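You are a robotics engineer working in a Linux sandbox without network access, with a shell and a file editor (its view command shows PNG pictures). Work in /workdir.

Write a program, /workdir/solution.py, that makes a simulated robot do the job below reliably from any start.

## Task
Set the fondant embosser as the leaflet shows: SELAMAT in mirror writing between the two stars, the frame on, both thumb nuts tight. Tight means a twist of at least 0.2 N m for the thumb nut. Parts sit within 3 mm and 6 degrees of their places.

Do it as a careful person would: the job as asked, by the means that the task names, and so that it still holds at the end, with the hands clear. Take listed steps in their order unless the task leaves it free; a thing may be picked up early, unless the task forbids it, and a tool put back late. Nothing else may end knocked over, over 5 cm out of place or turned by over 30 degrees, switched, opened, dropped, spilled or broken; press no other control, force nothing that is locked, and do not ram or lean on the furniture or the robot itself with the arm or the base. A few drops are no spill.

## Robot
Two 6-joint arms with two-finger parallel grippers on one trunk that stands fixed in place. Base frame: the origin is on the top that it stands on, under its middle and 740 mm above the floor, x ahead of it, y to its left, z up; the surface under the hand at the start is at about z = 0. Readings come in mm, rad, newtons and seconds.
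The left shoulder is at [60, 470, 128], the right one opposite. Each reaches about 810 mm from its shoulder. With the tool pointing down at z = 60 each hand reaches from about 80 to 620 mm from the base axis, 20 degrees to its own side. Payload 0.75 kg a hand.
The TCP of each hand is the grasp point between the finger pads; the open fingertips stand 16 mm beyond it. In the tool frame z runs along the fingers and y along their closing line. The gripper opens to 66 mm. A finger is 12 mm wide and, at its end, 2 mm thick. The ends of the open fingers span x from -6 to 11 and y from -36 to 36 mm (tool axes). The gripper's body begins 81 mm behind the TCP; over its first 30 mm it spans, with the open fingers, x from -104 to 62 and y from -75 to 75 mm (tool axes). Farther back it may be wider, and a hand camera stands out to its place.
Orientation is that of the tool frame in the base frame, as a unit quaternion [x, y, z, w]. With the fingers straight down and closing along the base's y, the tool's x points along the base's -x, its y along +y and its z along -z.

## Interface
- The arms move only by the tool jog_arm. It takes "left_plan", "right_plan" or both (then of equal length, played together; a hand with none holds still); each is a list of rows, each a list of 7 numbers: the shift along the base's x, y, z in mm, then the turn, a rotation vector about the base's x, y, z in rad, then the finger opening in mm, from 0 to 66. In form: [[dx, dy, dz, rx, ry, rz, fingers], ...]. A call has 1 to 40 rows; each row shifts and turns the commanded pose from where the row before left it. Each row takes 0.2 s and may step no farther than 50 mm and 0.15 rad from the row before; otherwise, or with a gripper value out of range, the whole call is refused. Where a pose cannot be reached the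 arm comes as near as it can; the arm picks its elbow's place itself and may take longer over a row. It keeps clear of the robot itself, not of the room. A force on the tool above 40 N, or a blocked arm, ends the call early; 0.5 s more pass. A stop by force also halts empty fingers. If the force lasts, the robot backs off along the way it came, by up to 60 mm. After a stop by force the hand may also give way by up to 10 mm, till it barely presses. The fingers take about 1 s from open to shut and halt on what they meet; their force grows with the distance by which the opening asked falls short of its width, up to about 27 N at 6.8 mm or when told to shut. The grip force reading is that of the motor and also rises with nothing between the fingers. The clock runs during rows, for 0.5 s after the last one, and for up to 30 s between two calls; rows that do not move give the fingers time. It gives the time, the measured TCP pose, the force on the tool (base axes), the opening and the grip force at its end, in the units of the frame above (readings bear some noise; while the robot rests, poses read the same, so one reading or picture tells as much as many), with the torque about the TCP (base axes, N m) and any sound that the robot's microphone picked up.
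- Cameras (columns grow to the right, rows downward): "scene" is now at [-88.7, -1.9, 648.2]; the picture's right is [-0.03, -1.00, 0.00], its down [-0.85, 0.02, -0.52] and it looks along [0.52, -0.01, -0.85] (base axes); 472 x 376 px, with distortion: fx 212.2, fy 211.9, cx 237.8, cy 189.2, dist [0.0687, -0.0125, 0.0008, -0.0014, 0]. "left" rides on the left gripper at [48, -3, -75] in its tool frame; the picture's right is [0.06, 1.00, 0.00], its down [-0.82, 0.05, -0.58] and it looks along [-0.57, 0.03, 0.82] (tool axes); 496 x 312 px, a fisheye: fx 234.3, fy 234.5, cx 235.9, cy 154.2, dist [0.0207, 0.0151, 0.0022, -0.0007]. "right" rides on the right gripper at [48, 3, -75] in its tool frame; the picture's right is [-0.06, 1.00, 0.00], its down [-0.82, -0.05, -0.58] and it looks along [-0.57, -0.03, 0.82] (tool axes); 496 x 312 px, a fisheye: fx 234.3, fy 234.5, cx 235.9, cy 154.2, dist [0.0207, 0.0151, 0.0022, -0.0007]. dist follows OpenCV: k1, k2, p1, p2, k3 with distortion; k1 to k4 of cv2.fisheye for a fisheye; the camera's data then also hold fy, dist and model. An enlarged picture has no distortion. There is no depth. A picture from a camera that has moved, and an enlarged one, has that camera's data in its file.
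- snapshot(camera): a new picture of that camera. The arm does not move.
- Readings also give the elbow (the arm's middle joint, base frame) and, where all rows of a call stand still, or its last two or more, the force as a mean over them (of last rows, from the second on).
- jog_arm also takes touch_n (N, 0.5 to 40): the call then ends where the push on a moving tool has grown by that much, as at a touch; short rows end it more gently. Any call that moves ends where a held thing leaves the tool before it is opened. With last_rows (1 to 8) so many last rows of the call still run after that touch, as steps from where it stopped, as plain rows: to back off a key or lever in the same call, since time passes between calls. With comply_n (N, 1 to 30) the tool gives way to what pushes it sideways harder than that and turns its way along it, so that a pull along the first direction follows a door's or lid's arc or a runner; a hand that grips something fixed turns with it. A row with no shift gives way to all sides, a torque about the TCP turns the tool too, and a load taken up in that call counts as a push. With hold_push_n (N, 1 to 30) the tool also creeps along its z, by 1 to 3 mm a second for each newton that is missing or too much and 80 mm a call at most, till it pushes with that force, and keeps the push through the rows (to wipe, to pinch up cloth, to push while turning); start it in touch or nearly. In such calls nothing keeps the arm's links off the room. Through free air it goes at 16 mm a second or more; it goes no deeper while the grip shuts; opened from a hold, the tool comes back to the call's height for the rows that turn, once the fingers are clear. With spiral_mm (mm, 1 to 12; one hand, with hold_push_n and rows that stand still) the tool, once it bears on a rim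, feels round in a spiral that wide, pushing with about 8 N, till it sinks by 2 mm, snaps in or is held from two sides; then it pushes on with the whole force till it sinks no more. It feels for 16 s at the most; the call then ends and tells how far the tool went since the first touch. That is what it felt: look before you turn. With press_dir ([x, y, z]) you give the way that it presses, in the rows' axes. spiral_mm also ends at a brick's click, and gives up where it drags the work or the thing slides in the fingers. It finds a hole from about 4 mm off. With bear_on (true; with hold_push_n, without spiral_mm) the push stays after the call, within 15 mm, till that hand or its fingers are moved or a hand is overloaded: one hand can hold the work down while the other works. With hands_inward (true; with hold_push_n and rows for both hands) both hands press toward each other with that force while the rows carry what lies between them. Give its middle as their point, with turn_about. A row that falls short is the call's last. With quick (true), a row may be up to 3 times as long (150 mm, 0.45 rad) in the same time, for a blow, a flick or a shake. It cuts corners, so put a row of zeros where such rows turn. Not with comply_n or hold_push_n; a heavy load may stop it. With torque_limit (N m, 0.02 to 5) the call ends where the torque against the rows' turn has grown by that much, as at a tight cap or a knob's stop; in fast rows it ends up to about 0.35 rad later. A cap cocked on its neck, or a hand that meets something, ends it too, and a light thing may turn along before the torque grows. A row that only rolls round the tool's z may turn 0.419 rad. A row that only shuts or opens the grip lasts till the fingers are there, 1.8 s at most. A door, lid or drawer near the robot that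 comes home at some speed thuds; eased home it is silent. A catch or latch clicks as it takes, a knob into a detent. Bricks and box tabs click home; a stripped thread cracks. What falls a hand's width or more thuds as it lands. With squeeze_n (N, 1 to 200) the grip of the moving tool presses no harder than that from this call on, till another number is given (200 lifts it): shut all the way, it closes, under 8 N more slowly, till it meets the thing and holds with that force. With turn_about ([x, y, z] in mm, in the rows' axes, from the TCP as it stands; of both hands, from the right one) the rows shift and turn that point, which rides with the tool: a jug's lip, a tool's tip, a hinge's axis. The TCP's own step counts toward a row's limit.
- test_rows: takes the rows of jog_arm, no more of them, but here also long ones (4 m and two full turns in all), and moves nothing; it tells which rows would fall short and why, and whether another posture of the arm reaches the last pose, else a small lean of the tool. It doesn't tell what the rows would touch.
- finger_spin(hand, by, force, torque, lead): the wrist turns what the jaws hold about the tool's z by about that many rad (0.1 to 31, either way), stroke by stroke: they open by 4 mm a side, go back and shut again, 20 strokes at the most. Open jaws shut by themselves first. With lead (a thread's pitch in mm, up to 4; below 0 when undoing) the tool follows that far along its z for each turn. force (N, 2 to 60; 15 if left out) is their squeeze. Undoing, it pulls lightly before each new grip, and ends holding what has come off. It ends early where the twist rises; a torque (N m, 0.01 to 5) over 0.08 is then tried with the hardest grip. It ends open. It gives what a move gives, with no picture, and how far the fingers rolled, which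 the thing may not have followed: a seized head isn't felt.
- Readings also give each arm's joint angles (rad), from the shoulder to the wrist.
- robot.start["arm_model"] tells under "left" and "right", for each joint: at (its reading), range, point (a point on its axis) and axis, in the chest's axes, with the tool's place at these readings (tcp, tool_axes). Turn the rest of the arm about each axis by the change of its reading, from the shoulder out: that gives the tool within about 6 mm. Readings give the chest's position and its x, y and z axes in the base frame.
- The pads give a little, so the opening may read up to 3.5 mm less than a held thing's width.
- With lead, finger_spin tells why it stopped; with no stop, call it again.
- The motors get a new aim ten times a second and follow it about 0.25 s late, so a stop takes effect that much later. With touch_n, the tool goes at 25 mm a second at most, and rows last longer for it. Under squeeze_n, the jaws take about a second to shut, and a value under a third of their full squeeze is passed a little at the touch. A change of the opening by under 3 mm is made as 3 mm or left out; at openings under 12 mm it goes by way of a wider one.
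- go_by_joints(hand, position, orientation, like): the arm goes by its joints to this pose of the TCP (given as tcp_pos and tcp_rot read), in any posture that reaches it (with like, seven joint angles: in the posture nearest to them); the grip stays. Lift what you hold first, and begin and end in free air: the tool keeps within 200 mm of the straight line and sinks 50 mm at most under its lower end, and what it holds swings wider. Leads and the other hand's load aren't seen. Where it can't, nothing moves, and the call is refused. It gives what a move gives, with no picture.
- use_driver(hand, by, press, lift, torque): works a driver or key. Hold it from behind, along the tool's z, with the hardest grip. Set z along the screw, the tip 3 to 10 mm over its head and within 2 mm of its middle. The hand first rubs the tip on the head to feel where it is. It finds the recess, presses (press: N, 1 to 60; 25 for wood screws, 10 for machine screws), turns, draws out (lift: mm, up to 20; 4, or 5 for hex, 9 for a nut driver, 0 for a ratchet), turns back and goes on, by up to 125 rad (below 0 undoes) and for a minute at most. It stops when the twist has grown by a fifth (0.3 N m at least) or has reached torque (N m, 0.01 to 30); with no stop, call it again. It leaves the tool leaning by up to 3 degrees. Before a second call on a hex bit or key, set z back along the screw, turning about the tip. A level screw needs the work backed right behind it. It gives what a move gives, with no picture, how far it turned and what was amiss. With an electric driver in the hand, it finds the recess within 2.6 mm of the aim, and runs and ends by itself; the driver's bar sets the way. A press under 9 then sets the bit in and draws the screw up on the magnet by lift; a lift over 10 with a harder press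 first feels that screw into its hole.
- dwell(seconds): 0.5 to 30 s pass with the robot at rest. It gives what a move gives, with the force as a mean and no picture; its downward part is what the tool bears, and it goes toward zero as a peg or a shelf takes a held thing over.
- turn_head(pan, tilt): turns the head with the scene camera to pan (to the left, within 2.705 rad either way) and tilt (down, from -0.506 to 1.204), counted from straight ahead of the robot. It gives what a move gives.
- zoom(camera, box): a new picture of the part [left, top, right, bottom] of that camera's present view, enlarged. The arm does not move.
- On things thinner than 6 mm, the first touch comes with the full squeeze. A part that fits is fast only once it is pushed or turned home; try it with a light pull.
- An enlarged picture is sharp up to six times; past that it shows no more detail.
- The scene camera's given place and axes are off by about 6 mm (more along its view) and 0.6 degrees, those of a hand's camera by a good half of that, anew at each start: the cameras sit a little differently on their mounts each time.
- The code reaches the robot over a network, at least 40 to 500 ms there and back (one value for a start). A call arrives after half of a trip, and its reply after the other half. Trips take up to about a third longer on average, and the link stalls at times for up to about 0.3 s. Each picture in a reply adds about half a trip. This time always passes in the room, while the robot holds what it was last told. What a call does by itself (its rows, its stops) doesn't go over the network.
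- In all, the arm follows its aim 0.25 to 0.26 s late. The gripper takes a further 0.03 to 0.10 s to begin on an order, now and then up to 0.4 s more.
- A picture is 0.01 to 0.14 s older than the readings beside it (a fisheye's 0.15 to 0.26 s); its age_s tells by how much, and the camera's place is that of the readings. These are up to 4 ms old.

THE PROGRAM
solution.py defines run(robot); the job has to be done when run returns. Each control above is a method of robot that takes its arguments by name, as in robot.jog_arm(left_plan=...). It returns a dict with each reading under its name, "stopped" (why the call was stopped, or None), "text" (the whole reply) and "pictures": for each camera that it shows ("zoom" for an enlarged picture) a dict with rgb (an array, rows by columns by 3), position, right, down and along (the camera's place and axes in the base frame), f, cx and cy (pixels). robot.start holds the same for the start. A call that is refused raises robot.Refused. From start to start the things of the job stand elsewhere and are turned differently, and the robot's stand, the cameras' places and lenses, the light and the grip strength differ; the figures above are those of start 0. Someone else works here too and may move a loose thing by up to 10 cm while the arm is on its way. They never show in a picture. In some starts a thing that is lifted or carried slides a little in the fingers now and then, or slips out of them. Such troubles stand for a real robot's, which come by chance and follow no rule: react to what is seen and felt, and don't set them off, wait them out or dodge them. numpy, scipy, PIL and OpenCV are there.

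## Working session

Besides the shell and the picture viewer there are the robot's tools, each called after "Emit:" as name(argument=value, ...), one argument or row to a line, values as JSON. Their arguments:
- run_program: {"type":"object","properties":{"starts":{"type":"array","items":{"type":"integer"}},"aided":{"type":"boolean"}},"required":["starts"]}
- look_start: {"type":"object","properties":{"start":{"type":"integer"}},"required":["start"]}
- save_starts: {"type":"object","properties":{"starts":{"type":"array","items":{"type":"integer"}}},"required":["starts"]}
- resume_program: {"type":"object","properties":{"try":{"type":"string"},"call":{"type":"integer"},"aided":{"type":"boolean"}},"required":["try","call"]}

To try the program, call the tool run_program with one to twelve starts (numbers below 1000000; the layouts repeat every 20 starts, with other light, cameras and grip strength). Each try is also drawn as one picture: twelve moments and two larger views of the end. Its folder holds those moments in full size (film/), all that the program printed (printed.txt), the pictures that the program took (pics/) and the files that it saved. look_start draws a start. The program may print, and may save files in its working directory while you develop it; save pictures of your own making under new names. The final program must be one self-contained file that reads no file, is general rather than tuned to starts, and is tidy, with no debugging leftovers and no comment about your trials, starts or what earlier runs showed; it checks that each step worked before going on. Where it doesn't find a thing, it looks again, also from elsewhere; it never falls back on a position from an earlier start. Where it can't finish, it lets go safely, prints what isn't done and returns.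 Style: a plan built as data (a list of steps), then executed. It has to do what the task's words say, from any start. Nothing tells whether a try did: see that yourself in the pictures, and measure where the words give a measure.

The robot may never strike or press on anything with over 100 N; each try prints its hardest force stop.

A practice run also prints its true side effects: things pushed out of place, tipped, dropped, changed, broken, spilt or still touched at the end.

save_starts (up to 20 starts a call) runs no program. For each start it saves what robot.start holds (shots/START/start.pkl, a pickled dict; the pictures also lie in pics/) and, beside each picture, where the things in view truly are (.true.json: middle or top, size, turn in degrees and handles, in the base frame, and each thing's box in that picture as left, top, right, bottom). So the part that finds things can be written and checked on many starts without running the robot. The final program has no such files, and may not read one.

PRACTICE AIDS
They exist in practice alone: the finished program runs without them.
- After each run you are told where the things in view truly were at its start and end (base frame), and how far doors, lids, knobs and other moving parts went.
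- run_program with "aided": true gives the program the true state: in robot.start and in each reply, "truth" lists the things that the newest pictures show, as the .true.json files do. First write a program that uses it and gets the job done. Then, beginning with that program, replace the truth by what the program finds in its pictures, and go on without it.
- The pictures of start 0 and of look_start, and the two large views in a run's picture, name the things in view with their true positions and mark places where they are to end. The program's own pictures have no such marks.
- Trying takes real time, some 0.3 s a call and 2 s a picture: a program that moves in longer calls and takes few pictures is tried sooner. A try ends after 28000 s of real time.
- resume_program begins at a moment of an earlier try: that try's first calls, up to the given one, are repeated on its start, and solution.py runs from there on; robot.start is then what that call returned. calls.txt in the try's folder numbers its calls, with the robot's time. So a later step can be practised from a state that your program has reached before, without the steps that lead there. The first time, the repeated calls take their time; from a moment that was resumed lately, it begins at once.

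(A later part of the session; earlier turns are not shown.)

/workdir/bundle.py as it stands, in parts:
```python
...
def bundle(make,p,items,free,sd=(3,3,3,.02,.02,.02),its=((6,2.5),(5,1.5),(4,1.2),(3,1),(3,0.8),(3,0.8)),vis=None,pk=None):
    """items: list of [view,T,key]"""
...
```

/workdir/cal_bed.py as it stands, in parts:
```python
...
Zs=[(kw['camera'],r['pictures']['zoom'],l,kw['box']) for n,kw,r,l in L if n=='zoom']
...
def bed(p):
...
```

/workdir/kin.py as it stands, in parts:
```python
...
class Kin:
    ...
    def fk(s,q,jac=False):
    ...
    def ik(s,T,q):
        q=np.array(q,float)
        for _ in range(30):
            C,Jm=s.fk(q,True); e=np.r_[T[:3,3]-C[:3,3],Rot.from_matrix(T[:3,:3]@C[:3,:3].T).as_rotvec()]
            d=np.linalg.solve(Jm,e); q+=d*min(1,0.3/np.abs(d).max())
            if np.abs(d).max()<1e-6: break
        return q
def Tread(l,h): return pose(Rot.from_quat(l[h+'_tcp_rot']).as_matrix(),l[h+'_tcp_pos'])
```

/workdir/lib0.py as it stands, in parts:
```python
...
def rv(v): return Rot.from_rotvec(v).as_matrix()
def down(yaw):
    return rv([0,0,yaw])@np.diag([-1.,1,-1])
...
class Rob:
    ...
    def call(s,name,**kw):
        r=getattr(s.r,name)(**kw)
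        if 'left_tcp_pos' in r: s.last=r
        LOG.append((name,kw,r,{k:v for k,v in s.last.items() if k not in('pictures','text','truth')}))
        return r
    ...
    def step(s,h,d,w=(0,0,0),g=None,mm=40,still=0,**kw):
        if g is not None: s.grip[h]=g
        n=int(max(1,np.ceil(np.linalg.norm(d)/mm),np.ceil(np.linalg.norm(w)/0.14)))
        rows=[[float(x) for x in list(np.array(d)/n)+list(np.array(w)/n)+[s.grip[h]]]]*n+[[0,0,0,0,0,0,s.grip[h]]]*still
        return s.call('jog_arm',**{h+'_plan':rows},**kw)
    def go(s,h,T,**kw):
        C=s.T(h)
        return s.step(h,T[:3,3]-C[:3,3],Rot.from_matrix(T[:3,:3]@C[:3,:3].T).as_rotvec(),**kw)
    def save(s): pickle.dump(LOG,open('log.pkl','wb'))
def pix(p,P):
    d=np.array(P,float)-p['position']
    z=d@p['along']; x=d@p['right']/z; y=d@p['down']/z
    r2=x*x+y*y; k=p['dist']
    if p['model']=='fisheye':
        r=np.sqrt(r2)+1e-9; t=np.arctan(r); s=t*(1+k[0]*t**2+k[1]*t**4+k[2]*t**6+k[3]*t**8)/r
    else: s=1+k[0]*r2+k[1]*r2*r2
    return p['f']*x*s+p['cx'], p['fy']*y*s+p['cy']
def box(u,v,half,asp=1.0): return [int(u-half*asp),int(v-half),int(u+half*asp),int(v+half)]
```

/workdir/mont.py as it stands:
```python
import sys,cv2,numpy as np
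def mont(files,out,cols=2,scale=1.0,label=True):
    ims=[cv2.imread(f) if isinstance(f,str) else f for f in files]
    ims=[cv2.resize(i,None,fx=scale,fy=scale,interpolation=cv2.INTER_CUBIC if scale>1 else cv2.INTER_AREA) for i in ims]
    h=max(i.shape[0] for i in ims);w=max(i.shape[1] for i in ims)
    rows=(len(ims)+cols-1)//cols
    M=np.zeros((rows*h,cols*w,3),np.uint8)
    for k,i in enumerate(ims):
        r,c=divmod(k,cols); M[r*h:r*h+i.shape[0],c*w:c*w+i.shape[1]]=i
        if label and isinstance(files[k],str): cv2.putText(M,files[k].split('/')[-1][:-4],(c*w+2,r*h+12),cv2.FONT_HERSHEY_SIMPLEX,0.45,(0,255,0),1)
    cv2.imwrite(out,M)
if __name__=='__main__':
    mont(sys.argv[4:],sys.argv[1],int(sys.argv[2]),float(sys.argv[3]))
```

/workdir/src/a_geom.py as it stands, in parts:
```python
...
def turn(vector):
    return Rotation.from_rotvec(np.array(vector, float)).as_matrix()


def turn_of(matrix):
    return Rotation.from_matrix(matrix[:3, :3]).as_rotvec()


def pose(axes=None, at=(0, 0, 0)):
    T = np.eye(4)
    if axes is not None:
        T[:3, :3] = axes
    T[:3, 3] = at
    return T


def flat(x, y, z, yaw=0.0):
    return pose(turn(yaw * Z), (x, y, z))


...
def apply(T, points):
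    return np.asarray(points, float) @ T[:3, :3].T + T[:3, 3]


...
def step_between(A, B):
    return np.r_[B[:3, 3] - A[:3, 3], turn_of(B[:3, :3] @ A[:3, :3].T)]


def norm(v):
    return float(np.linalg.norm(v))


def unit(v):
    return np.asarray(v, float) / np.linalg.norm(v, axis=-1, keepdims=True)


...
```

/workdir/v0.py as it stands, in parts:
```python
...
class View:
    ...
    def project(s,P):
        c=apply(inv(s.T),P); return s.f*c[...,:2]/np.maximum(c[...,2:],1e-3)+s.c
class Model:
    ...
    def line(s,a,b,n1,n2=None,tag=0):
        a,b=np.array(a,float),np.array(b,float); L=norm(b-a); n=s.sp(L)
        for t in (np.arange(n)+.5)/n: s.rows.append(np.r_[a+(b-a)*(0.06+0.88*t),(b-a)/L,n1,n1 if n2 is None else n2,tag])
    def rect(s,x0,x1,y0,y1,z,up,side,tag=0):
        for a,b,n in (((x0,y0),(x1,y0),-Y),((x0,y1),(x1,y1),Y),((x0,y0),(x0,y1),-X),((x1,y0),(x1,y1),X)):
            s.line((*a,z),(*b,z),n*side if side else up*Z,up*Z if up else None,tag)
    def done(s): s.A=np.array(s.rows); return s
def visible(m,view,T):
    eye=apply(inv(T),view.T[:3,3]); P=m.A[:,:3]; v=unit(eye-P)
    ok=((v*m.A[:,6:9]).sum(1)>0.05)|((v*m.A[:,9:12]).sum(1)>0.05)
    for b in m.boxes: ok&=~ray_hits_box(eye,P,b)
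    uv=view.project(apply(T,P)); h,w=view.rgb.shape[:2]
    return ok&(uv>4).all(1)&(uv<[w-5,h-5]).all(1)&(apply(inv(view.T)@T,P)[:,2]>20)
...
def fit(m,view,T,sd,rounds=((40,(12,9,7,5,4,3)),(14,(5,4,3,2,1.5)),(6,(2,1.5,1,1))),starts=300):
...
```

View /workdir/tmp/a.png

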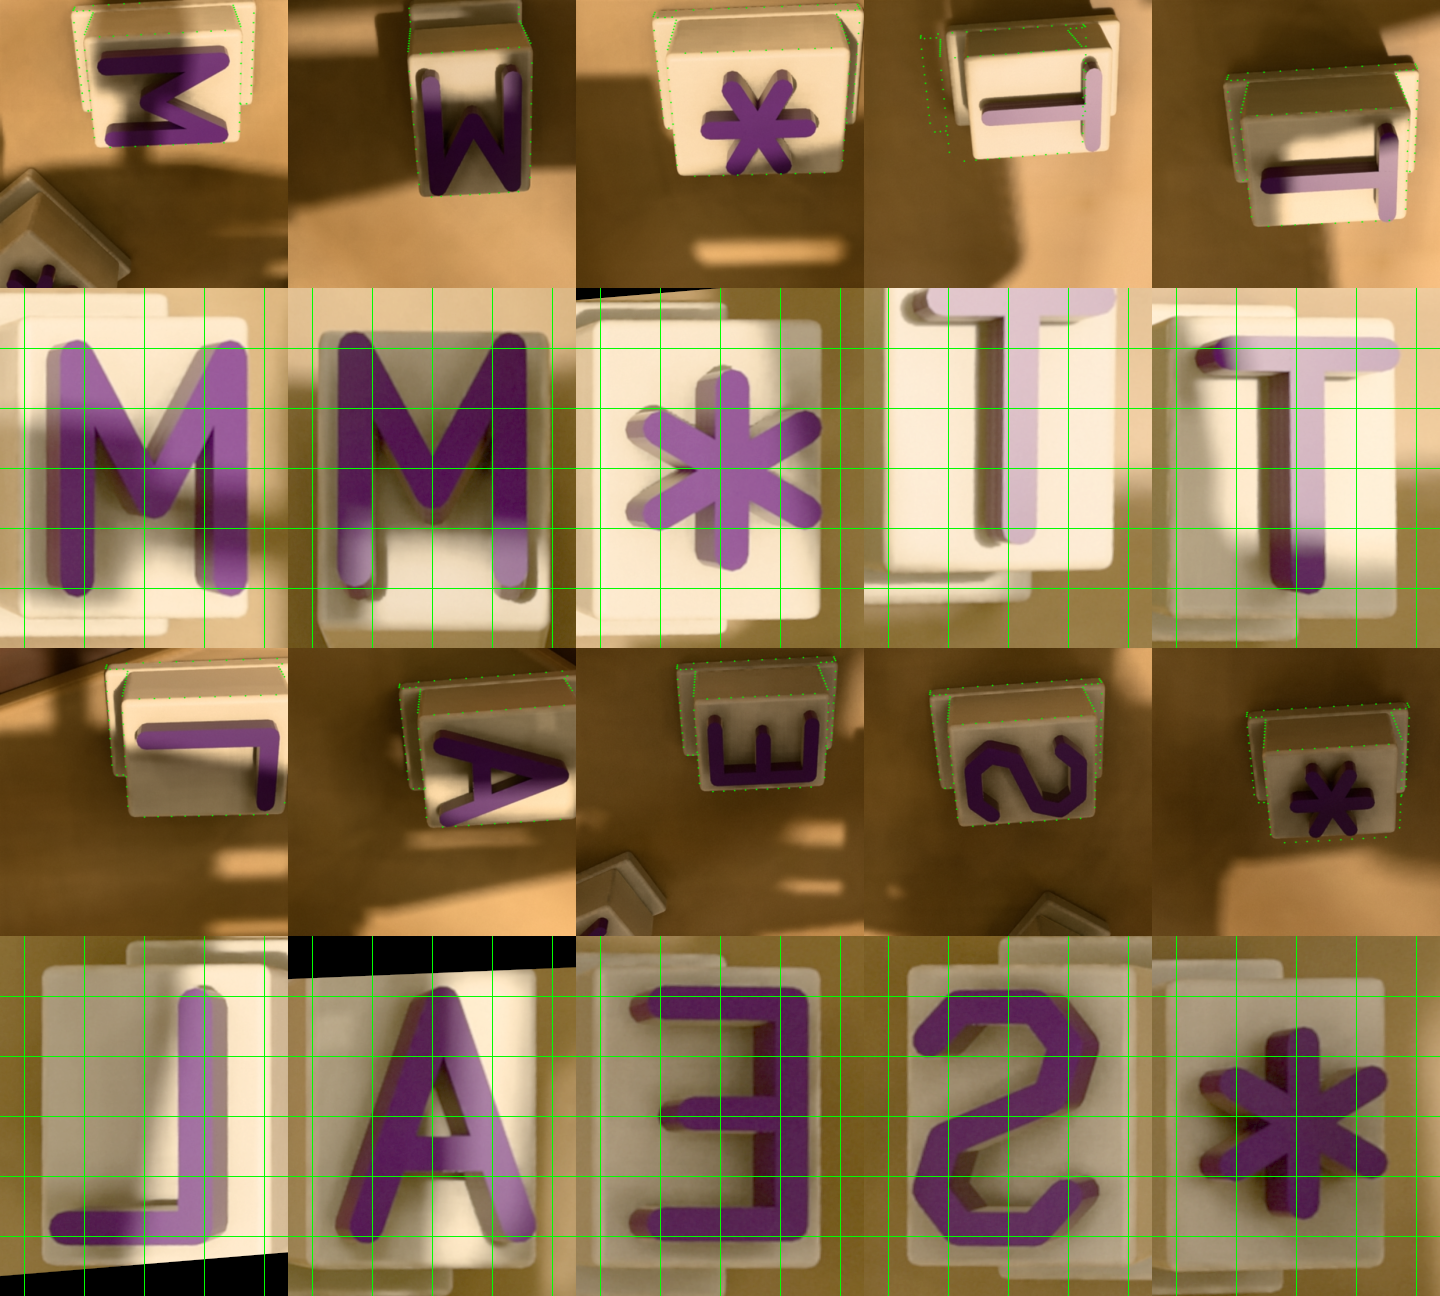

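```bash
cd /workdir; cat > cal_tile.py <<'EOF'
from cal_bed import *
from bundle import *
nm='fx fy fz bx by bz gz r h w abar mv l0 l1 e0 e1 e2 st s0x s0y s1y s2y s3x s3y s4x s4y t0x t0y t1y t2y t3x t3y t4x t4y aw tw'.split()
q0=dict(fx=16.8,fy=9.8,fz=4,bx=12.8,by=9.8,bz=21.5,gz=24.5,r=1.4,h=9.3,w=6.5,abar=-3,mv=-2,l0=-5.2,l1=5.5,e0=-5.7,e1=5.7,e2=3.5,st=7,s0x=6.3,s0y=5.8,s1y=3,s2y=-3,s3x=5.8,s3y=-5.7,s4x=2,s4y=-4.3,t0x=6.3,t0y=5.8,t1y=3,t2y=-3,t3x=5.8,t3y=-5.7,t4x=2,t4y=-4.3,aw=6.5,tw=6.5)
def strokes(q,g):
    h,w=q['h'],q['w']
    if g=='T': L=[[(h,q['tw']),(h,-q['tw'])],[(h,0),(-h,0)]]
    if g=='A': b=q['aw']*(h-q['abar'])/(2*h); L=[[(-h,q['aw']),(h,0),(-h,-q['aw'])],[(q['abar'],b),(q['abar'],-b)]]
    if g=='M': L=[[(-h,w),(h,w),(q['mv'],0),(h,-w),(-h,-w)]]
    if g=='L': L=[[(h,q['l0']),(-h,q['l0']),(-h,q['l1'])]]
    if g=='E': L=[[(h,q['e1']),(h,q['e0']),(-h,q['e0']),(-h,q['e1'])],[(0,q['e0']),(0,q['e2'])]]
    if g=='*': L=[[(q['st']*np.cos(a),q['st']*np.sin(a)),(-q['st']*np.cos(a),-q['st']*np.sin(a))] for a in (0,np.pi/3,-np.pi/3)]
    if g=='S':
        f=lambda s:[(q[s+'0x'],q[s+'0y']),(h,q[s+'1y']),(h,q[s+'2y']),(q[s+'3x'],q[s+'3y']),(q[s+'4x'],q[s+'4y'])]
        L=[f('s')+[(-a,-b) for a,b in f('t')[::-1]]]
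    return np.array([[l[i],l[i+1]] for l in L for i in range(len(l)-1)],float)
def sdist(S,P):
    a,b=S[:,0],S[:,1]; d=b-a; t=np.clip(((P[:,None]-a)*d).sum(2)/(d*d).sum(1),0,1)
    return np.linalg.norm(P[:,None]-a-t[...,None]*d,axis=2).min(1)
def tile(p,g):
    q=dict(zip(nm,p)); fx,fy,fz,bx,by,bz,gz,r=p[:8]
    m=Model(lambda L: 3 if L<8 else 10)
    m.rect(-bx,bx,-by,by,bz,1,0)
    for s in(-1,1):
        m.line((s*fx,-fy,fz),(s*fx,fy,fz),Z,s*X); m.line((s*fx,-fy,0.2),(s*fx,fy,0.2),s*X,-Z); m.line((-fx,s*fy,0.2),(fx,s*fy,0.2),s*Y,-Z)
        for t in(-1,1):
            m.line((s*bx,t*by,fz),(s*bx,t*by,bz),s*X,t*Y); m.line((s*fx,t*fy,0),(s*fx,t*fy,fz),s*X,t*Y); m.line((s*bx,t*fy,fz),(s*fx,t*fy,fz),Z,t*Y)
    m.boxes=[((-fx,-fy,0.2),(fx,fy,fz)),((-bx,-by,fz-1),(bx,by,bz))]
    m.S=strokes(q,g); m.r=r; m.gz=gz; m.bz=bz
    for a,b in m.S:
        d=unit(b-a); n=np.array([-d[1],d[0]])
        pts=[(a+(b-a)*t+s*r*n,s*n) for t in np.linspace(0,1,7) for s in(-1,1)]+[(c+r*e,e) for c,s in((a,-1),(b,1)) for e in [s*d*np.cos(u)+n*np.sin(u) for u in(-.8,0,.8)]]
        for P,e in pts:
            m.rows.append(np.r_[P,gz,-e[1],e[0],0,Z,Z,1]); m.rows.append(np.r_[P,bz,-e[1],e[0],0,e,0,e,0,2])
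    return m.done()
def vis(m,v,T):
    ok=visible(m,v,T); eye=apply(inv(T),v.T[:3,3]); P=m.A[:,:3]
    for z in (m.bz+.7,m.bz+1.8,m.gz):
        t=np.clip((z-P[:,2])/(eye[2]-P[:,2]),0,1); ok&=sdist(m.S,(P+(eye-P)*t[:,None])[:,:2])>m.r-0.1
    return ok
if __name__=='__main__':
    import json
    items=[[View(Zs[i][1]),T,{'star tile':'*'}.get(n,n[7].upper())] for i,n,T in pickle.load(open('tmp/tilefit.pkl','rb')) if i not in(40,64)]
    p=np.array([q0[k] for k in nm]); free=[i for i,k in enumerate(nm) if k not in('fx',)]
    tr=json.load(open('shots/0/pics/000_scene.true.json'))['things']
    for i in (4,5,6):
        v=View(Zs[i][1])
        for t in tr[:9]:
            g={'star tile':'*'}.get(t['name'],t['name'][7].upper()); T=flat(t['centre'][0]+1,t['centre'][1]+3,16,np.radians(t['yaw']+90))
            if vis(tile(p,g),v,T).sum()>150:
                T,sc=fit(tile(p,g),v,T,[3,3,.1,.002,.002,.02]); items.append([v,T,g])
    p,sd,rs=bundle(tile,p,items,free,sd=(3,3,3,.03,.03,.03),vis=vis,its=((14,7),(10,5),(8,3),(6,2),(5,1.5),(4,1.2),(4,1.0),(4,1.0)))
    print(dict(zip(nm,np.round(p,2).tolist()))); print(rs)
    ims=[]
    for v,T,g in items[:8]:
        m=tile(p,g); im=v.rgb[...,::-1].copy()
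        for u in v.project(apply(T,m.A[vis(m,v,T),:3])): cv2.circle(im,(int(u[0]*16),int(u[1]*16)),16,(0,255,0),-1,cv2.LINE_AA,4)
        ims.append(im)
    mont(ims,'tmp/a.png',4,0.8)
EOF
python3 cal_tile.py
```

```text
{'fx': 16.8, 'fy': 9.76, 'fz': 4.17, 'bx': 12.6, 'by': 9.57, 'bz': 21.47, 'gz': 25.3, 'r': 1.36, 'h': 8.97, 'w': 6.22, 'abar': -3.15, 'mv': -2.61, 'l0': -4.59, 'l1': 5.7, 'e0': -5.22, 'e1': 5.11, 'e2': 2.63, 'st': 6.73, 's0x': 6.33, 's0y': 5.79, 's1y': 3.33, 's2y': -2.74, 's3x': 5.76, 's3y': -5.18, 's4x': 1.76, 's4y': -3.94, 't0x': 6.43, 't0y': 5.14, 't1y': 2.8, 't2y': -3.38, 't3x': 5.85, 't3y': -5.82, 't4x': 1.83, 't4y': -4.62, 'aw': 6.57, 'tw': 6.13}
[0.71 0.9  0.77 0.82 0.49 0.96 0.67 0.53 0.69 0.86 0.74 0.78 0.65 0.76 0.62]
```

View /workdir/tmp/a.png

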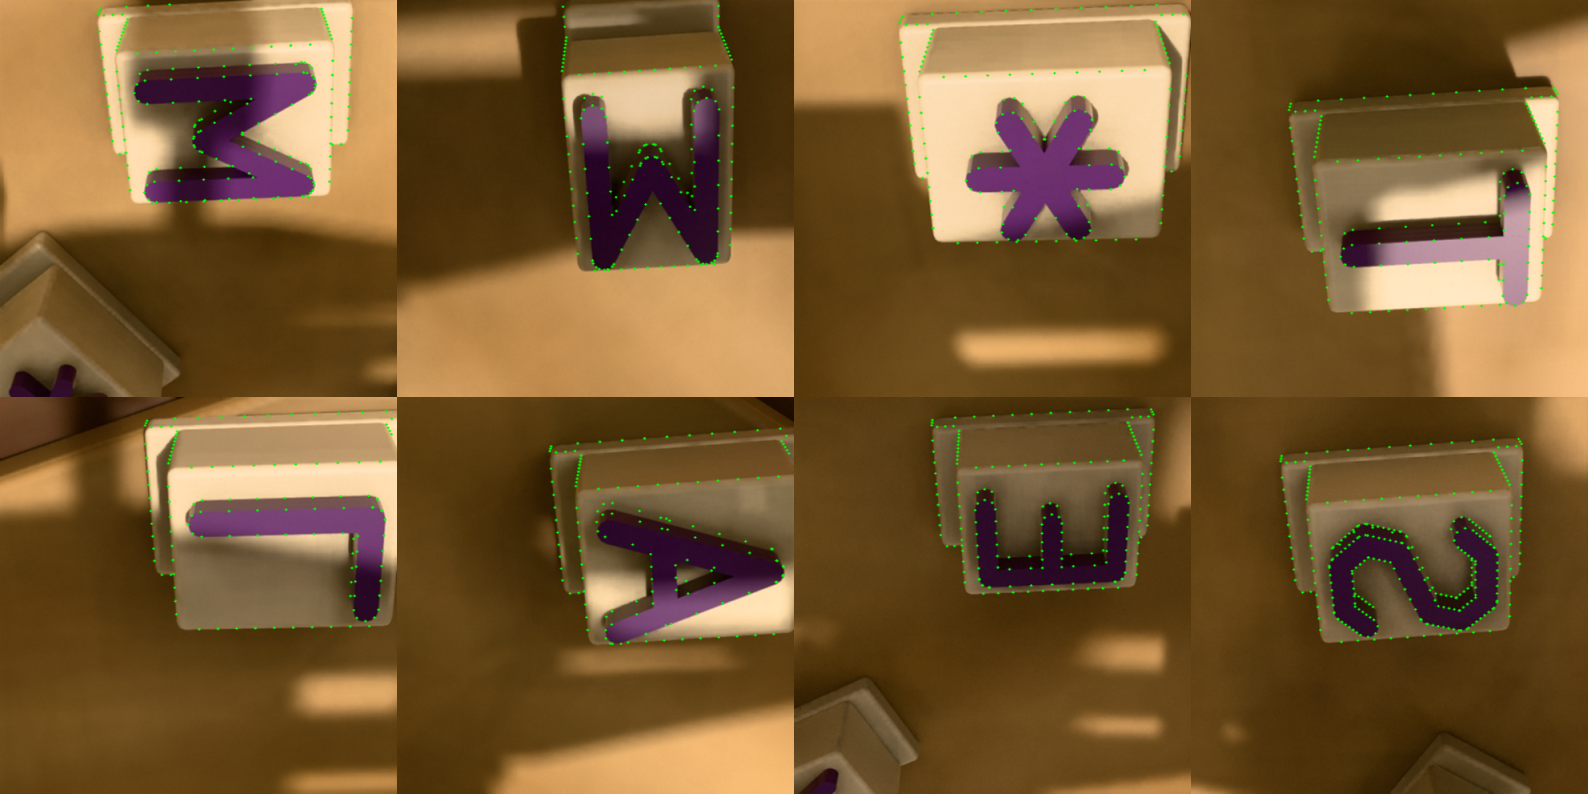

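```bash
cd /workdir
cat > cal_arm.py <<'EOF'
from cal_bed import *
from kin import Kin,Tread,J
from scipy.optimize import least_squares
st=pickle.load(open('shots/0/start.pkl','rb'))
pb=np.array([39.65,159.6,12,28,155.5,16,24.6,17.8,10.8,138.4,2.0,41,-38.5,-29.8,30]); m=bed(pb); T0=flat(305,-35,14)
old={r[0]:r for r in pickle.load(open('tmp/bedfit.pkl','rb'))}
data={'left':[],'right':[]}
for i,(c,p,l,b) in enumerate(Zs):
    if c=='scene' or i not in old: continue
    v=View(p); best=None
    for dy in (0,24.6,-24.6):
        for Ti in ([old[i][1]@flat(0,dy,-5)]+([old[j][1]@flat(0,dy,-5) for j in (52,54)] if c=='left' else [])):
            T,sc=fit(m,v,Ti,[3,3,3,.02,.02,.02])
            if best is None or sc>best[1]: best=(T,sc)
    T,sc=best
    if sc<1.75 or i in (43,45,25): print('skip',i,sc); continue
    Cw=T0@inv(T)@v.T; Tr=Tread(l,c)
    data[c].append((i,Tr,inv(Tr)@v.T,Cw,np.array(l[c+'_joint angles'])[J]))
for h in data:
    K=Kin(st,h); D=data[h]; M=D[0][2]; qs=[K.ik(d[1],d[4]) for d in D]
    print(h,M[:3,3])
    for d in D:
        e=inv(d[1])@d[3]@inv(M); s=step_between(d[1],d[3]@inv(M)); print(d[0],'tool-frame',e[:3,3],np.degrees(turn_of(e)),'base',s[:3],np.degrees(s[3:]),d[4])
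    def res(x):
        r=[step_between(K.fk(q+x[:6])@pose(turn(x[9:12]),x[6:9]),d[3]@inv(M))*[1,1,1,100,100,100] for q,d in zip(qs,D)]
        return np.r_[np.ravel(r),x[:6]/0.05*.3,x[6:9]/3*.3,x[9:12]/0.006*.3]
    x=least_squares(res,np.zeros(12)).x; print(np.degrees(x[:6]),x[6:9],np.degrees(x[9:])); print(res(x)[:-12].reshape(-1,6))
EOF
python3 cal_arm.py
```

```text
skip 25 1.14370183811763
skip 43 1.103605015170608
skip 45 1.6215201505938859
left [ 47.59  -1.96 -74.05]
47 tool-frame [15.69  3.56 -5.55] [3.51 1.03 6.13] base [ -3.62 -15.87   4.95] [-1.08 -3.26 -6.26] [ 1.03  0.38  1.48 -0.02  1.32  2.6 ]
48 tool-frame [15.63  3.73 -5.5 ] [2.99 1.24 6.4 ] base [ -3.68 -15.63   5.54] [-1.18 -3.02 -6.4 ] [ 1.02  0.44  1.48 -0.    1.22  2.59]
50 tool-frame [-5.57  3.96 -5.11] [2.68 1.31 6.27] base [-3.92  5.56  5.15] [-1.35 -2.64 -6.28] [1.05 0.59 1.28 0.   1.27 2.62]
51 tool-frame [16.76  5.24 -4.41] [3.33 1.48 5.7 ] base [ -5.24 -16.77   4.36] [-1.48 -3.31 -5.71] [1.11 0.84 0.81 0.   1.49 2.68]
52 tool-frame [18.2  -4.37 -4.33] [ 3.51 -1.66  5.33] base [ -9.58 -16.01   4.58] [-1.39 -3.68 -5.29] [1.11 0.86 0.57 0.02 1.71 1.91]
53 tool-frame [ 11.33 -11.71  -4.03] [ 1.18 -3.95  5.75] base [-11.18 -11.85   4.04] [-1.36 -3.77 -5.83] [1.09 0.7  0.98 0.02 1.5  1.09]
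54 tool-frame [-4.23 -4.88 -3.87] [-4.01 -1.29  6.05] base [-4.6  -4.29  4.14] [-1.7  -3.94 -6.  ] [ 1.    0.47  1.37  0.05  1.34 -0.58]
55 tool-frame [-5.12 -6.2  -4.56] [-4.22 -1.56  5.92] base [-6.3  -4.96  4.61] [-1.53 -4.34 -5.84] [ 1.09  0.65  1.06  0.    1.41 -0.49]
56 tool-frame [-2.65 -6.1  -2.98] [-3.58 -1.3   6.81] base [-6.05 -1.4   3.82] [-1.37 -5.79 -5.05] [ 1.02  0.46  1.45  0.25  0.94 -0.67]
57 tool-frame [ 13.27 -14.8  -12.55] [ 2.11 -3.43  6.14] base [-17.3  -15.06   5.11] [ 0.71 -3.16 -6.59] [ 1.24  0.55  1.21 -0.45  1.3   1.34]
[ 1.91 -0.61  2.37 -2.48 -4.63 -3.44] [  3.05  -1.21 -10.98] [-0.46 -0.19  0.05]
[[-0.37 -4.86  0.85 -0.16 -0.62  0.04]
 [ 0.63 -5.07  0.62 -0.37  0.03 -0.04]
 [ 1.13 17.11  0.18 -0.41  0.63 -0.05]
 [ 0.61 -2.59 -0.78 -0.45 -0.48  0.05]
 [-2.31 -0.43 -0.32 -0.6  -0.59 -0.34]
 [-2.56 -0.65 -0.13 -0.59 -0.23 -0.16]
 [ 0.04  0.15  0.45 -0.31  0.12 -0.06]
 [ 0.77  1.49 -0.11 -0.   -0.53  0.04]
 [ 1.78 -2.22  0.11 -0.37 -0.63 -0.33]
 [-0.54 -1.37 -0.37  0.62 -0.62  1.39]]
right [ 47.11   2.93 -73.48]
8 tool-frame [ 1.6  -7.31  1.92] [-0.35  1.66  0.09] base [ 7.24 -1.67 -2.11] [-1.65  0.37 -0.04] [ 0.91  0.18  1.75  0.02  1.22 -0.66]
9 tool-frame [ 1.18 -7.44  3.5 ] [-0.66  1.35  0.04] base [ 7.47 -1.09 -3.48] [-1.35  0.65 -0.04] [ 0.92  0.26  1.76  0.    1.11 -0.66]
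11 tool-frame [ 0.84 -7.23  3.35] [-0.48  1.4  -0.08] base [ 7.24 -0.86 -3.32] [-1.4   0.49  0.08] [ 0.99  0.38  1.62 -0.    1.14 -0.58]
13 tool-frame [ 1.19 -7.55  2.94] [-0.61  1.34  0.08] base [ 7.56 -1.15 -2.94] [-1.35  0.6  -0.08] [ 1.05  0.58  1.29  0.    1.28 -0.53]
14 tool-frame [ 1.23 -7.66  2.95] [-0.07  1.29  0.27] base [ 7.64 -1.31 -2.99] [-1.29  0.07 -0.26] [ 1.12  0.91  0.69  0.    1.55 -0.44]
15 tool-frame [ 1.64 -8.31  3.08] [-0.57  1.17  0.31] base [ 8.27 -1.69 -3.14] [-1.18  0.56 -0.31] [ 1.13  0.9   0.55  0.    1.72 -0.45]
16 tool-frame [-1.21 -8.98  2.57] [1.36 1.09 0.33] base [ 7.3  -5.5  -2.28] [-1.72 -0.22 -0.36] [ 1.07  0.54  1.15 -0.03  1.47  0.28]
17 tool-frame [-4.4  -8.29  2.62] [1.88 0.11 0.22] base [ 4.41 -8.38 -2.3 ] [-1.87  0.12 -0.28] [ 1.07  0.54  1.2  -0.04  1.41  1.08]
18 tool-frame [-4.22 -8.58  3.4 ] [1.62 0.29 0.  ] base [ 4.24 -8.56 -3.43] [-1.62  0.28 -0.  ] [0.93 0.26 1.72 0.   1.16 0.93]
20 tool-frame [-5.99 -3.01  2.43] [ 0.55 -0.91  0.21] base [-2.96 -6.07 -2.3 ] [-0.9   0.54 -0.25] [ 1.    0.36  1.54 -0.04  1.25  2.59]
21 tool-frame [-5.78 -2.31  2.45] [ 1.31 -1.07  0.23] base [-2.33 -5.78 -2.42] [-1.06  1.31 -0.24] [ 1.09  0.68  1.05 -0.01  1.42  2.67]
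22 tool-frame [-5.44 -4.16  3.09] [ 1.54 -0.48  0.03] base [-4.24 -3.91 -4.81] [-0.48  1.43  0.56] [0.87 0.2  1.83 0.35 0.85 2.25]
23 tool-frame [-5.87 -8.8   3.16] [ 1.55 -0.07  0.3 ] base [ 6.67 -8.74 -0.97] [-1.35 -0.08 -0.82] [ 1.12  0.25  1.7  -0.36  1.07  1.27]
24 tool-frame [ 0.43 -5.84  3.16] [-0.84  1.13 -0.03] base [ 5.74  0.89 -3.23] [-1.13  0.76  0.39] [ 0.86  0.17  1.84  0.37  0.87 -0.91]
[-0.32  0.48 -0.69 -0.33  1.42 -0.07] [-2.46 -5.16  2.37] [ 0.24  0.12 -0.  ]
[[ 0.47 -0.9   0.34 -0.69  0.17  0.09]
 [ 0.57 -0.39 -0.9  -0.16  0.68  0.1 ]
 [ 0.03  0.04 -0.51 -0.17  0.55  0.33]
 [ 0.06  0.17  0.22 -0.04  0.89  0.12]
 [-0.1   0.99  0.62  0.1   0.14 -0.05]
 [ 0.66  0.7   0.46  0.3   0.98 -0.06]
 [-0.52  0.36  0.41 -0.43 -0.74 -0.17]
 [-0.46  0.71  0.3  -0.72 -0.51 -0.03]
 [ 0.02 -0.17 -1.03 -0.4  -0.56  0.2 ]
 [ 0.06 -0.09  0.2   0.31 -0.14 -0.09]
 [ 0.33  0.73  0.7   0.08  1.4  -0.06]
 [-0.02 -0.2  -0.75  0.55  1.01  0.25]
 [ 0.47 -0.19  0.42  0.2  -0.43 -0.23]
 [-0.32 -0.18 -0.7  -0.18  0.61  0.23]]
```

```bash
cd /workdir
cat lib0.py > solution.py; cat >> solution.py <<'EOF'
def run(robot):
    R=Rob(robot)
    R.step('left',[0,200,50]); R.step('right',[0,-200,50])
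    tr=robot.start['truth']
    for h,s in (('left',1),('right',-1)):
        R.go(h,pose(down(0),[250,s*280,200]))
        for g in (66,40,26):
            R.step(h,[0,0,0],g=g,still=2); R.call('zoom',camera=h,box=[136,40,356,220])
        R.step(h,[0,0,0],g=66,still=2)
    p=R.call('snapshot',camera='scene')['pictures']['scene']
    if any(t['tilt']==90 and t['centre'][0]<150 and 'star' in t['name'] for t in tr):
        for yaw,tilt in ((0,0),(90,0),(90,-0.7),(0,-0.7)):
            R.go('right',pose(rv([0,tilt,0])@down(np.radians(yaw)),[280,-100,200]),still=2)
            R.call('zoom',camera='scene',box=box(*pix(p,[230,-100,270]),70,472/376))
        R.go('right',pose(down(0),[250,-280,200]))
        for t in tr:
            if t['tilt']==90:
                for yaw in (0,60,-60):
                    R.go('left',pose(down(np.radians(yaw)),[t['centre'][0]+10,t['centre'][1],85]),still=2)
                    R.call('zoom',camera='left',box=[176,30,296,170])
    R.save()
EOF
```

```text
(no output)
```

Emit:
run_program(
  starts=[7,1,2,4],
  aided=true,
)

```text
start 7: the program ran to its end; ended at 54 s after 40 calls; force stops 0; side effects: none; picture: runs/008_start7/film.png
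truly, at the start (base frame, mm): star tile middle [145.0, 148.0, 10.0], turned 156.0 degrees; letter t tile middle [157.0, -271.0, 19.0], turned 81.0 degrees; letter a tile middle [388.0, 153.0, 26.0], turned -28.0 degrees; letter m tile middle [316.0, -240.0, 26.0], turned 81.0 degrees; letter a tile middle [201.0, -61.0, 26.0], turned -125.0 degrees; letter l tile middle [141.0, 28.0, 10.0], turned -39.0 degrees; letter e tile middle [289.0, 271.0, 26.0], turned -170.0 degrees; letter s tile middle [451.0, 257.0, 26.0], turned 154.0 degrees; star tile middle [301.0, -340.0, 26.0], turned 90.0 degrees; clamp frame middle [425.0, -35.0, 28.0], turned -90.0 degrees; thumb nut middle [425.0, -245.0, 24.0], turned 180.0 degrees; thumb nut middle [431.0, -317.0, 24.0], turned 104.0 degrees; embosser bed middle [305.0, -35.0, 34.0], turned -90.0 degrees; embosser work board middle [325.0, -35.0, 12.0], turned -90.0 degrees; fondant embosser leaflet middle [596.0, 8.0, 133.0], turned -90.0 degrees
truly, at the end (base frame, mm): star tile middle [145.0, 148.0, 10.0], turned 156.0 degrees; letter t tile middle [157.0, -271.0, 19.0], turned 81.0 degrees; letter a tile middle [388.0, 153.0, 26.0], turned -28.0 degrees; letter m tile middle [316.0, -240.0, 26.0], turned 81.0 degrees; letter a tile middle [201.0, -61.0, 26.0], turned -125.0 degrees; letter l tile middle [141.0, 28.0, 10.0], turned -39.0 degrees; letter e tile middle [289.0, 271.0, 26.0], turned -170.0 degrees; letter s tile middle [451.0, 257.0, 26.0], turned 154.0 degrees; star tile middle [301.0, -340.0, 26.0], turned 90.0 degrees; clamp frame middle [425.0, -35.0, 28.0], turned -90.0 degrees; thumb nut middle [425.0, -245.0, 24.0], turned 180.0 degrees; thumb nut middle [431.0, -317.0, 24.0], turned 104.0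 degrees; embosser bed middle [305.0, -35.0, 34.0], turned -90.0 degrees; embosser work board middle [325.0, -35.0, 12.0], turned -90.0 degrees; fondant embosser leaflet middle [596.0, 8.0, 133.0], turned -90.0 degrees

start 1: the program ran to its end; ended at 24 s after 19 calls; force stops 0; side effects: none; picture: runs/008_start1/film.png
truly, at the start (base frame, mm): star tile middle [178.0, 211.0, 26.0], turned -96.0 degrees; letter t tile middle [176.0, -262.0, 26.0], turned -118.0 degrees; letter a tile middle [334.0, 158.0, 26.0], turned -106.0 degrees; letter m tile middle [304.0, -245.0, 26.0], turned -121.0 degrees; letter a tile middle [233.0, 325.0, 26.0], turned -60.0 degrees; letter l tile middle [228.0, -113.0, 26.0], turned 15.0 degrees; letter e tile middle [372.0, 317.0, 26.0], turned 139.0 degrees; letter s tile middle [422.0, 186.0, 26.0], turned -11.0 degrees; star tile middle [329.0, -350.0, 26.0], turned 13.0 degrees; clamp frame middle [425.0, -35.0, 28.0], turned -90.0 degrees; thumb nut middle [425.0, -245.0, 24.0], turned 180.0 degrees; thumb nut middle [425.0, -310.0, 24.0], turned 180.0 degrees; embosser bed middle [305.0, -35.0, 34.0], turned -90.0 degrees; embosser work board middle [325.0, -35.0, 12.0], turned -90.0 degrees; fondant embosser leaflet middle [615.0, 90.0, 133.0], turned -91.0 degrees
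truly, at the end (base frame, mm): star tile middle [178.0, 211.0, 26.0], turned -96.0 degrees; letter t tile middle [176.0, -262.0, 26.0], turned -118.0 degrees; letter a tile middle [334.0, 158.0, 26.0], turned -106.0 degrees; letter m tile middle [304.0, -245.0, 26.0], turned -121.0 degrees; letter a tile middle [233.0, 325.0, 26.0], turned -60.0 degrees; letter l tile middle [228.0, -113.0, 26.0], turned 15.0 degrees; letter e tile middle [372.0, 317.0, 26.0], turned 139.0 degrees; letter s tile middle [422.0, 186.0, 26.0], turned -11.0 degrees; star tile middle [329.0, -350.0, 26.0], turned 13.0 degrees; clamp frame middle [425.0, -35.0, 28.0], turned -90.0 degrees; thumb nut middle [425.0, -245.0, 24.0], turned 180.0 degrees; thumb nut middle [425.0, -310.0, 24.0], turned 180.0 degrees; embosser bed middle [305.0, -35.0, 34.0], turned -90.0 degrees; embosser work board middle [325.0, -35.0, 12.0], turned -90.0 degrees; fondant embosser leaflet middle [615.0, 90.0, 133.0], turned -91.0 degrees

start 2: the program ran to its end; ended at 23 s after 19 calls; force stops 0; side effects: none; picture: runs/008_start2/film.png
truly, at the start (base frame, mm): star tile middle [207.0, 235.0, 26.0], turned -110.0 degrees; letter t tile middle [203.0, -130.0, 26.0], turned -67.0 degrees; letter a tile middle [345.0, 225.0, 26.0], turned -87.0 degrees; letter m tile middle [345.0, -195.0, 26.0], turned -93.0 degrees; letter a tile middle [177.0, 8.0, 26.0], turned -79.0 degrees; letter l tile middle [213.0, -279.0, 26.0], turned 128.0 degrees; letter e tile middle [401.0, 367.0, 26.0], turned 108.0 degrees; letter s tile middle [281.0, 374.0, 26.0], turned -116.0 degrees; star tile middle [449.0, -349.0, 26.0], turned 142.0 degrees; clamp frame middle [425.0, 15.0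, 28.0], turned -90.0 degrees; thumb nut middle [425.0, -195.0, 24.0], turned 180.0 degrees; thumb nut middle [428.0, -240.0, 24.0], turned 3.0 degrees; embosser bed middle [305.0, 15.0, 34.0], turned -90.0 degrees; embosser work board middle [325.0, 15.0, 12.0], turned -90.0 degrees; fondant embosser leaflet middle [605.0, 60.0, 133.0], turned -87.0 degrees
truly, at the end (base frame, mm): star tile middle [207.0, 235.0, 26.0], turned -110.0 degrees; letter t tile middle [203.0, -130.0, 26.0], turned -67.0 degrees; letter a tile middle [345.0, 225.0, 26.0], turned -87.0 degrees; letter m tile middle [345.0, -195.0, 26.0], turned -93.0 degrees; letter a tile middle [177.0, 8.0, 26.0], turned -79.0 degrees; letter l tile middle [213.0, -279.0, 26.0], turned 128.0 degrees; letter e tile middle [401.0, 367.0, 26.0], turned 108.0 degrees; letter s tile middle [281.0, 374.0, 26.0], turned -116.0 degrees; star tile middle [449.0, -349.0, 26.0], turned 142.0 degrees; clamp frame middle [425.0, 15.0, 28.0], turned -90.0 degrees; thumb nut middle [425.0, -195.0, 24.0], turned 180.0 degrees; thumb nut middle [428.0, -240.0, 24.0], turned 3.0 degrees; embosser bed middle [305.0, 15.0, 34.0], turned -90.0 degrees; embosser work board middle [325.0, 15.0, 12.0], turned -90.0 degrees; fondant embosser leaflet middle [605.0, 60.0, 133.0], turned -87.0 degrees

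start 4: the program ran to its end; ended at 21 s after 19 calls; force stops 0; side effects: none; picture: runs/008_start4/film.png
truly, at the start (base frame, mm): star tile middle [228.0, 318.0, 26.0], turned 54.0 degrees; letter t tile middle [204.0, -140.0, 26.0], turned -124.0 degrees; letter a tile middle [387.0, 159.0, 26.0], turned 45.0 degrees; letter m tile middle [369.0, -236.0, 26.0], turned 73.0 degrees; letter a tile middle [197.0, 139.0, 26.0], turned -63.0 degrees; letter l tile middle [218.0, 37.0, 26.0], turned 28.0 degrees; letter e tile middle [308.0, 200.0, 26.0], turned 114.0 degrees; letter s tile middle [416.0, 272.0, 26.0], turned 164.0 degrees; star tile middle [403.0, -394.0, 26.0], turned 30.0 degrees; clamp frame middle [425.0, -35.0, 28.0], turned -90.0 degrees; thumb nut middle [420.0, -237.0, 24.0], turned 162.0 degrees; thumb nut middle [425.0, -310.0, 24.0], turned 180.0 degrees; embosser bed middle [305.0, -35.0, 34.0], turned -90.0 degrees; embosser work board middle [325.0, -35.0, 12.0], turned -90.0 degrees; fondant embosser leaflet middle [620.0, -87.0, 133.0], turned -89.0 degrees
truly, at the end (base frame, mm): star tile middle [228.0, 318.0, 26.0], turned 54.0 degrees; letter t tile middle [204.0, -140.0, 26.0], turned -124.0 degrees; letter a tile middle [387.0, 159.0, 26.0], turned 45.0 degrees; letter m tile middle [369.0, -236.0, 26.0], turned 73.0 degrees; letter a tile middle [197.0, 139.0, 26.0], turned -63.0 degrees; letter l tile middle [218.0, 37.0, 26.0], turned 28.0 degrees; letter e tile middle [308.0, 200.0, 26.0], turned 114.0 degrees; letter s tile middle [416.0, 272.0, 26.0], turned 164.0 degrees; star tile middle [403.0, -394.0, 26.0], turned 30.0 degrees; clamp frame middle [425.0, -35.0, 28.0], turned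 -90.0 degrees; thumb nut middle [420.0, -237.0, 24.0], turned 162.0 degrees; thumb nut middle [425.0, -310.0, 24.0], turned 180.0 degrees; embosser bed middle [305.0, -35.0, 34.0], turned -90.0 degrees; embosser work board middle [325.0, -35.0, 12.0], turned -90.0 degrees; fondant embosser leaflet middle [620.0, -87.0, 133.0], turned -89.0 degrees
```

```bash
cd /workdir; F=($(ls runs/008_start7/pics/*zoom.png)); python3 mont.py tmp/a.png 4 0.8 ${F[@]:6:4} ${F[@]:10:6} ${F[0]} ${F[4]}; ls -l --time-style=full-iso runs/008_start*/{log.pkl,solution.py} | cut -c33-
```

```text
6 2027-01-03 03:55:37.720367557 +0000 runs/008_start1/log.pkl
8 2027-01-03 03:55:07.643345730 +0000 runs/008_start1/solution.py
9 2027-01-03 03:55:36.343939867 +0000 runs/008_start2/log.pkl
8 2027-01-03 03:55:06.941545551 +0000 runs/008_start2/solution.py
0 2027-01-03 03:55:36.007939855 +0000 runs/008_start4/log.pkl
8 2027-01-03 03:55:07.839935068 +0000 runs/008_start4/solution.py
6 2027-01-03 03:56:11.291941145 +0000 runs/008_start7/log.pkl
8 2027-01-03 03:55:03.738187512 +0000 runs/008_start7/solution.py
```

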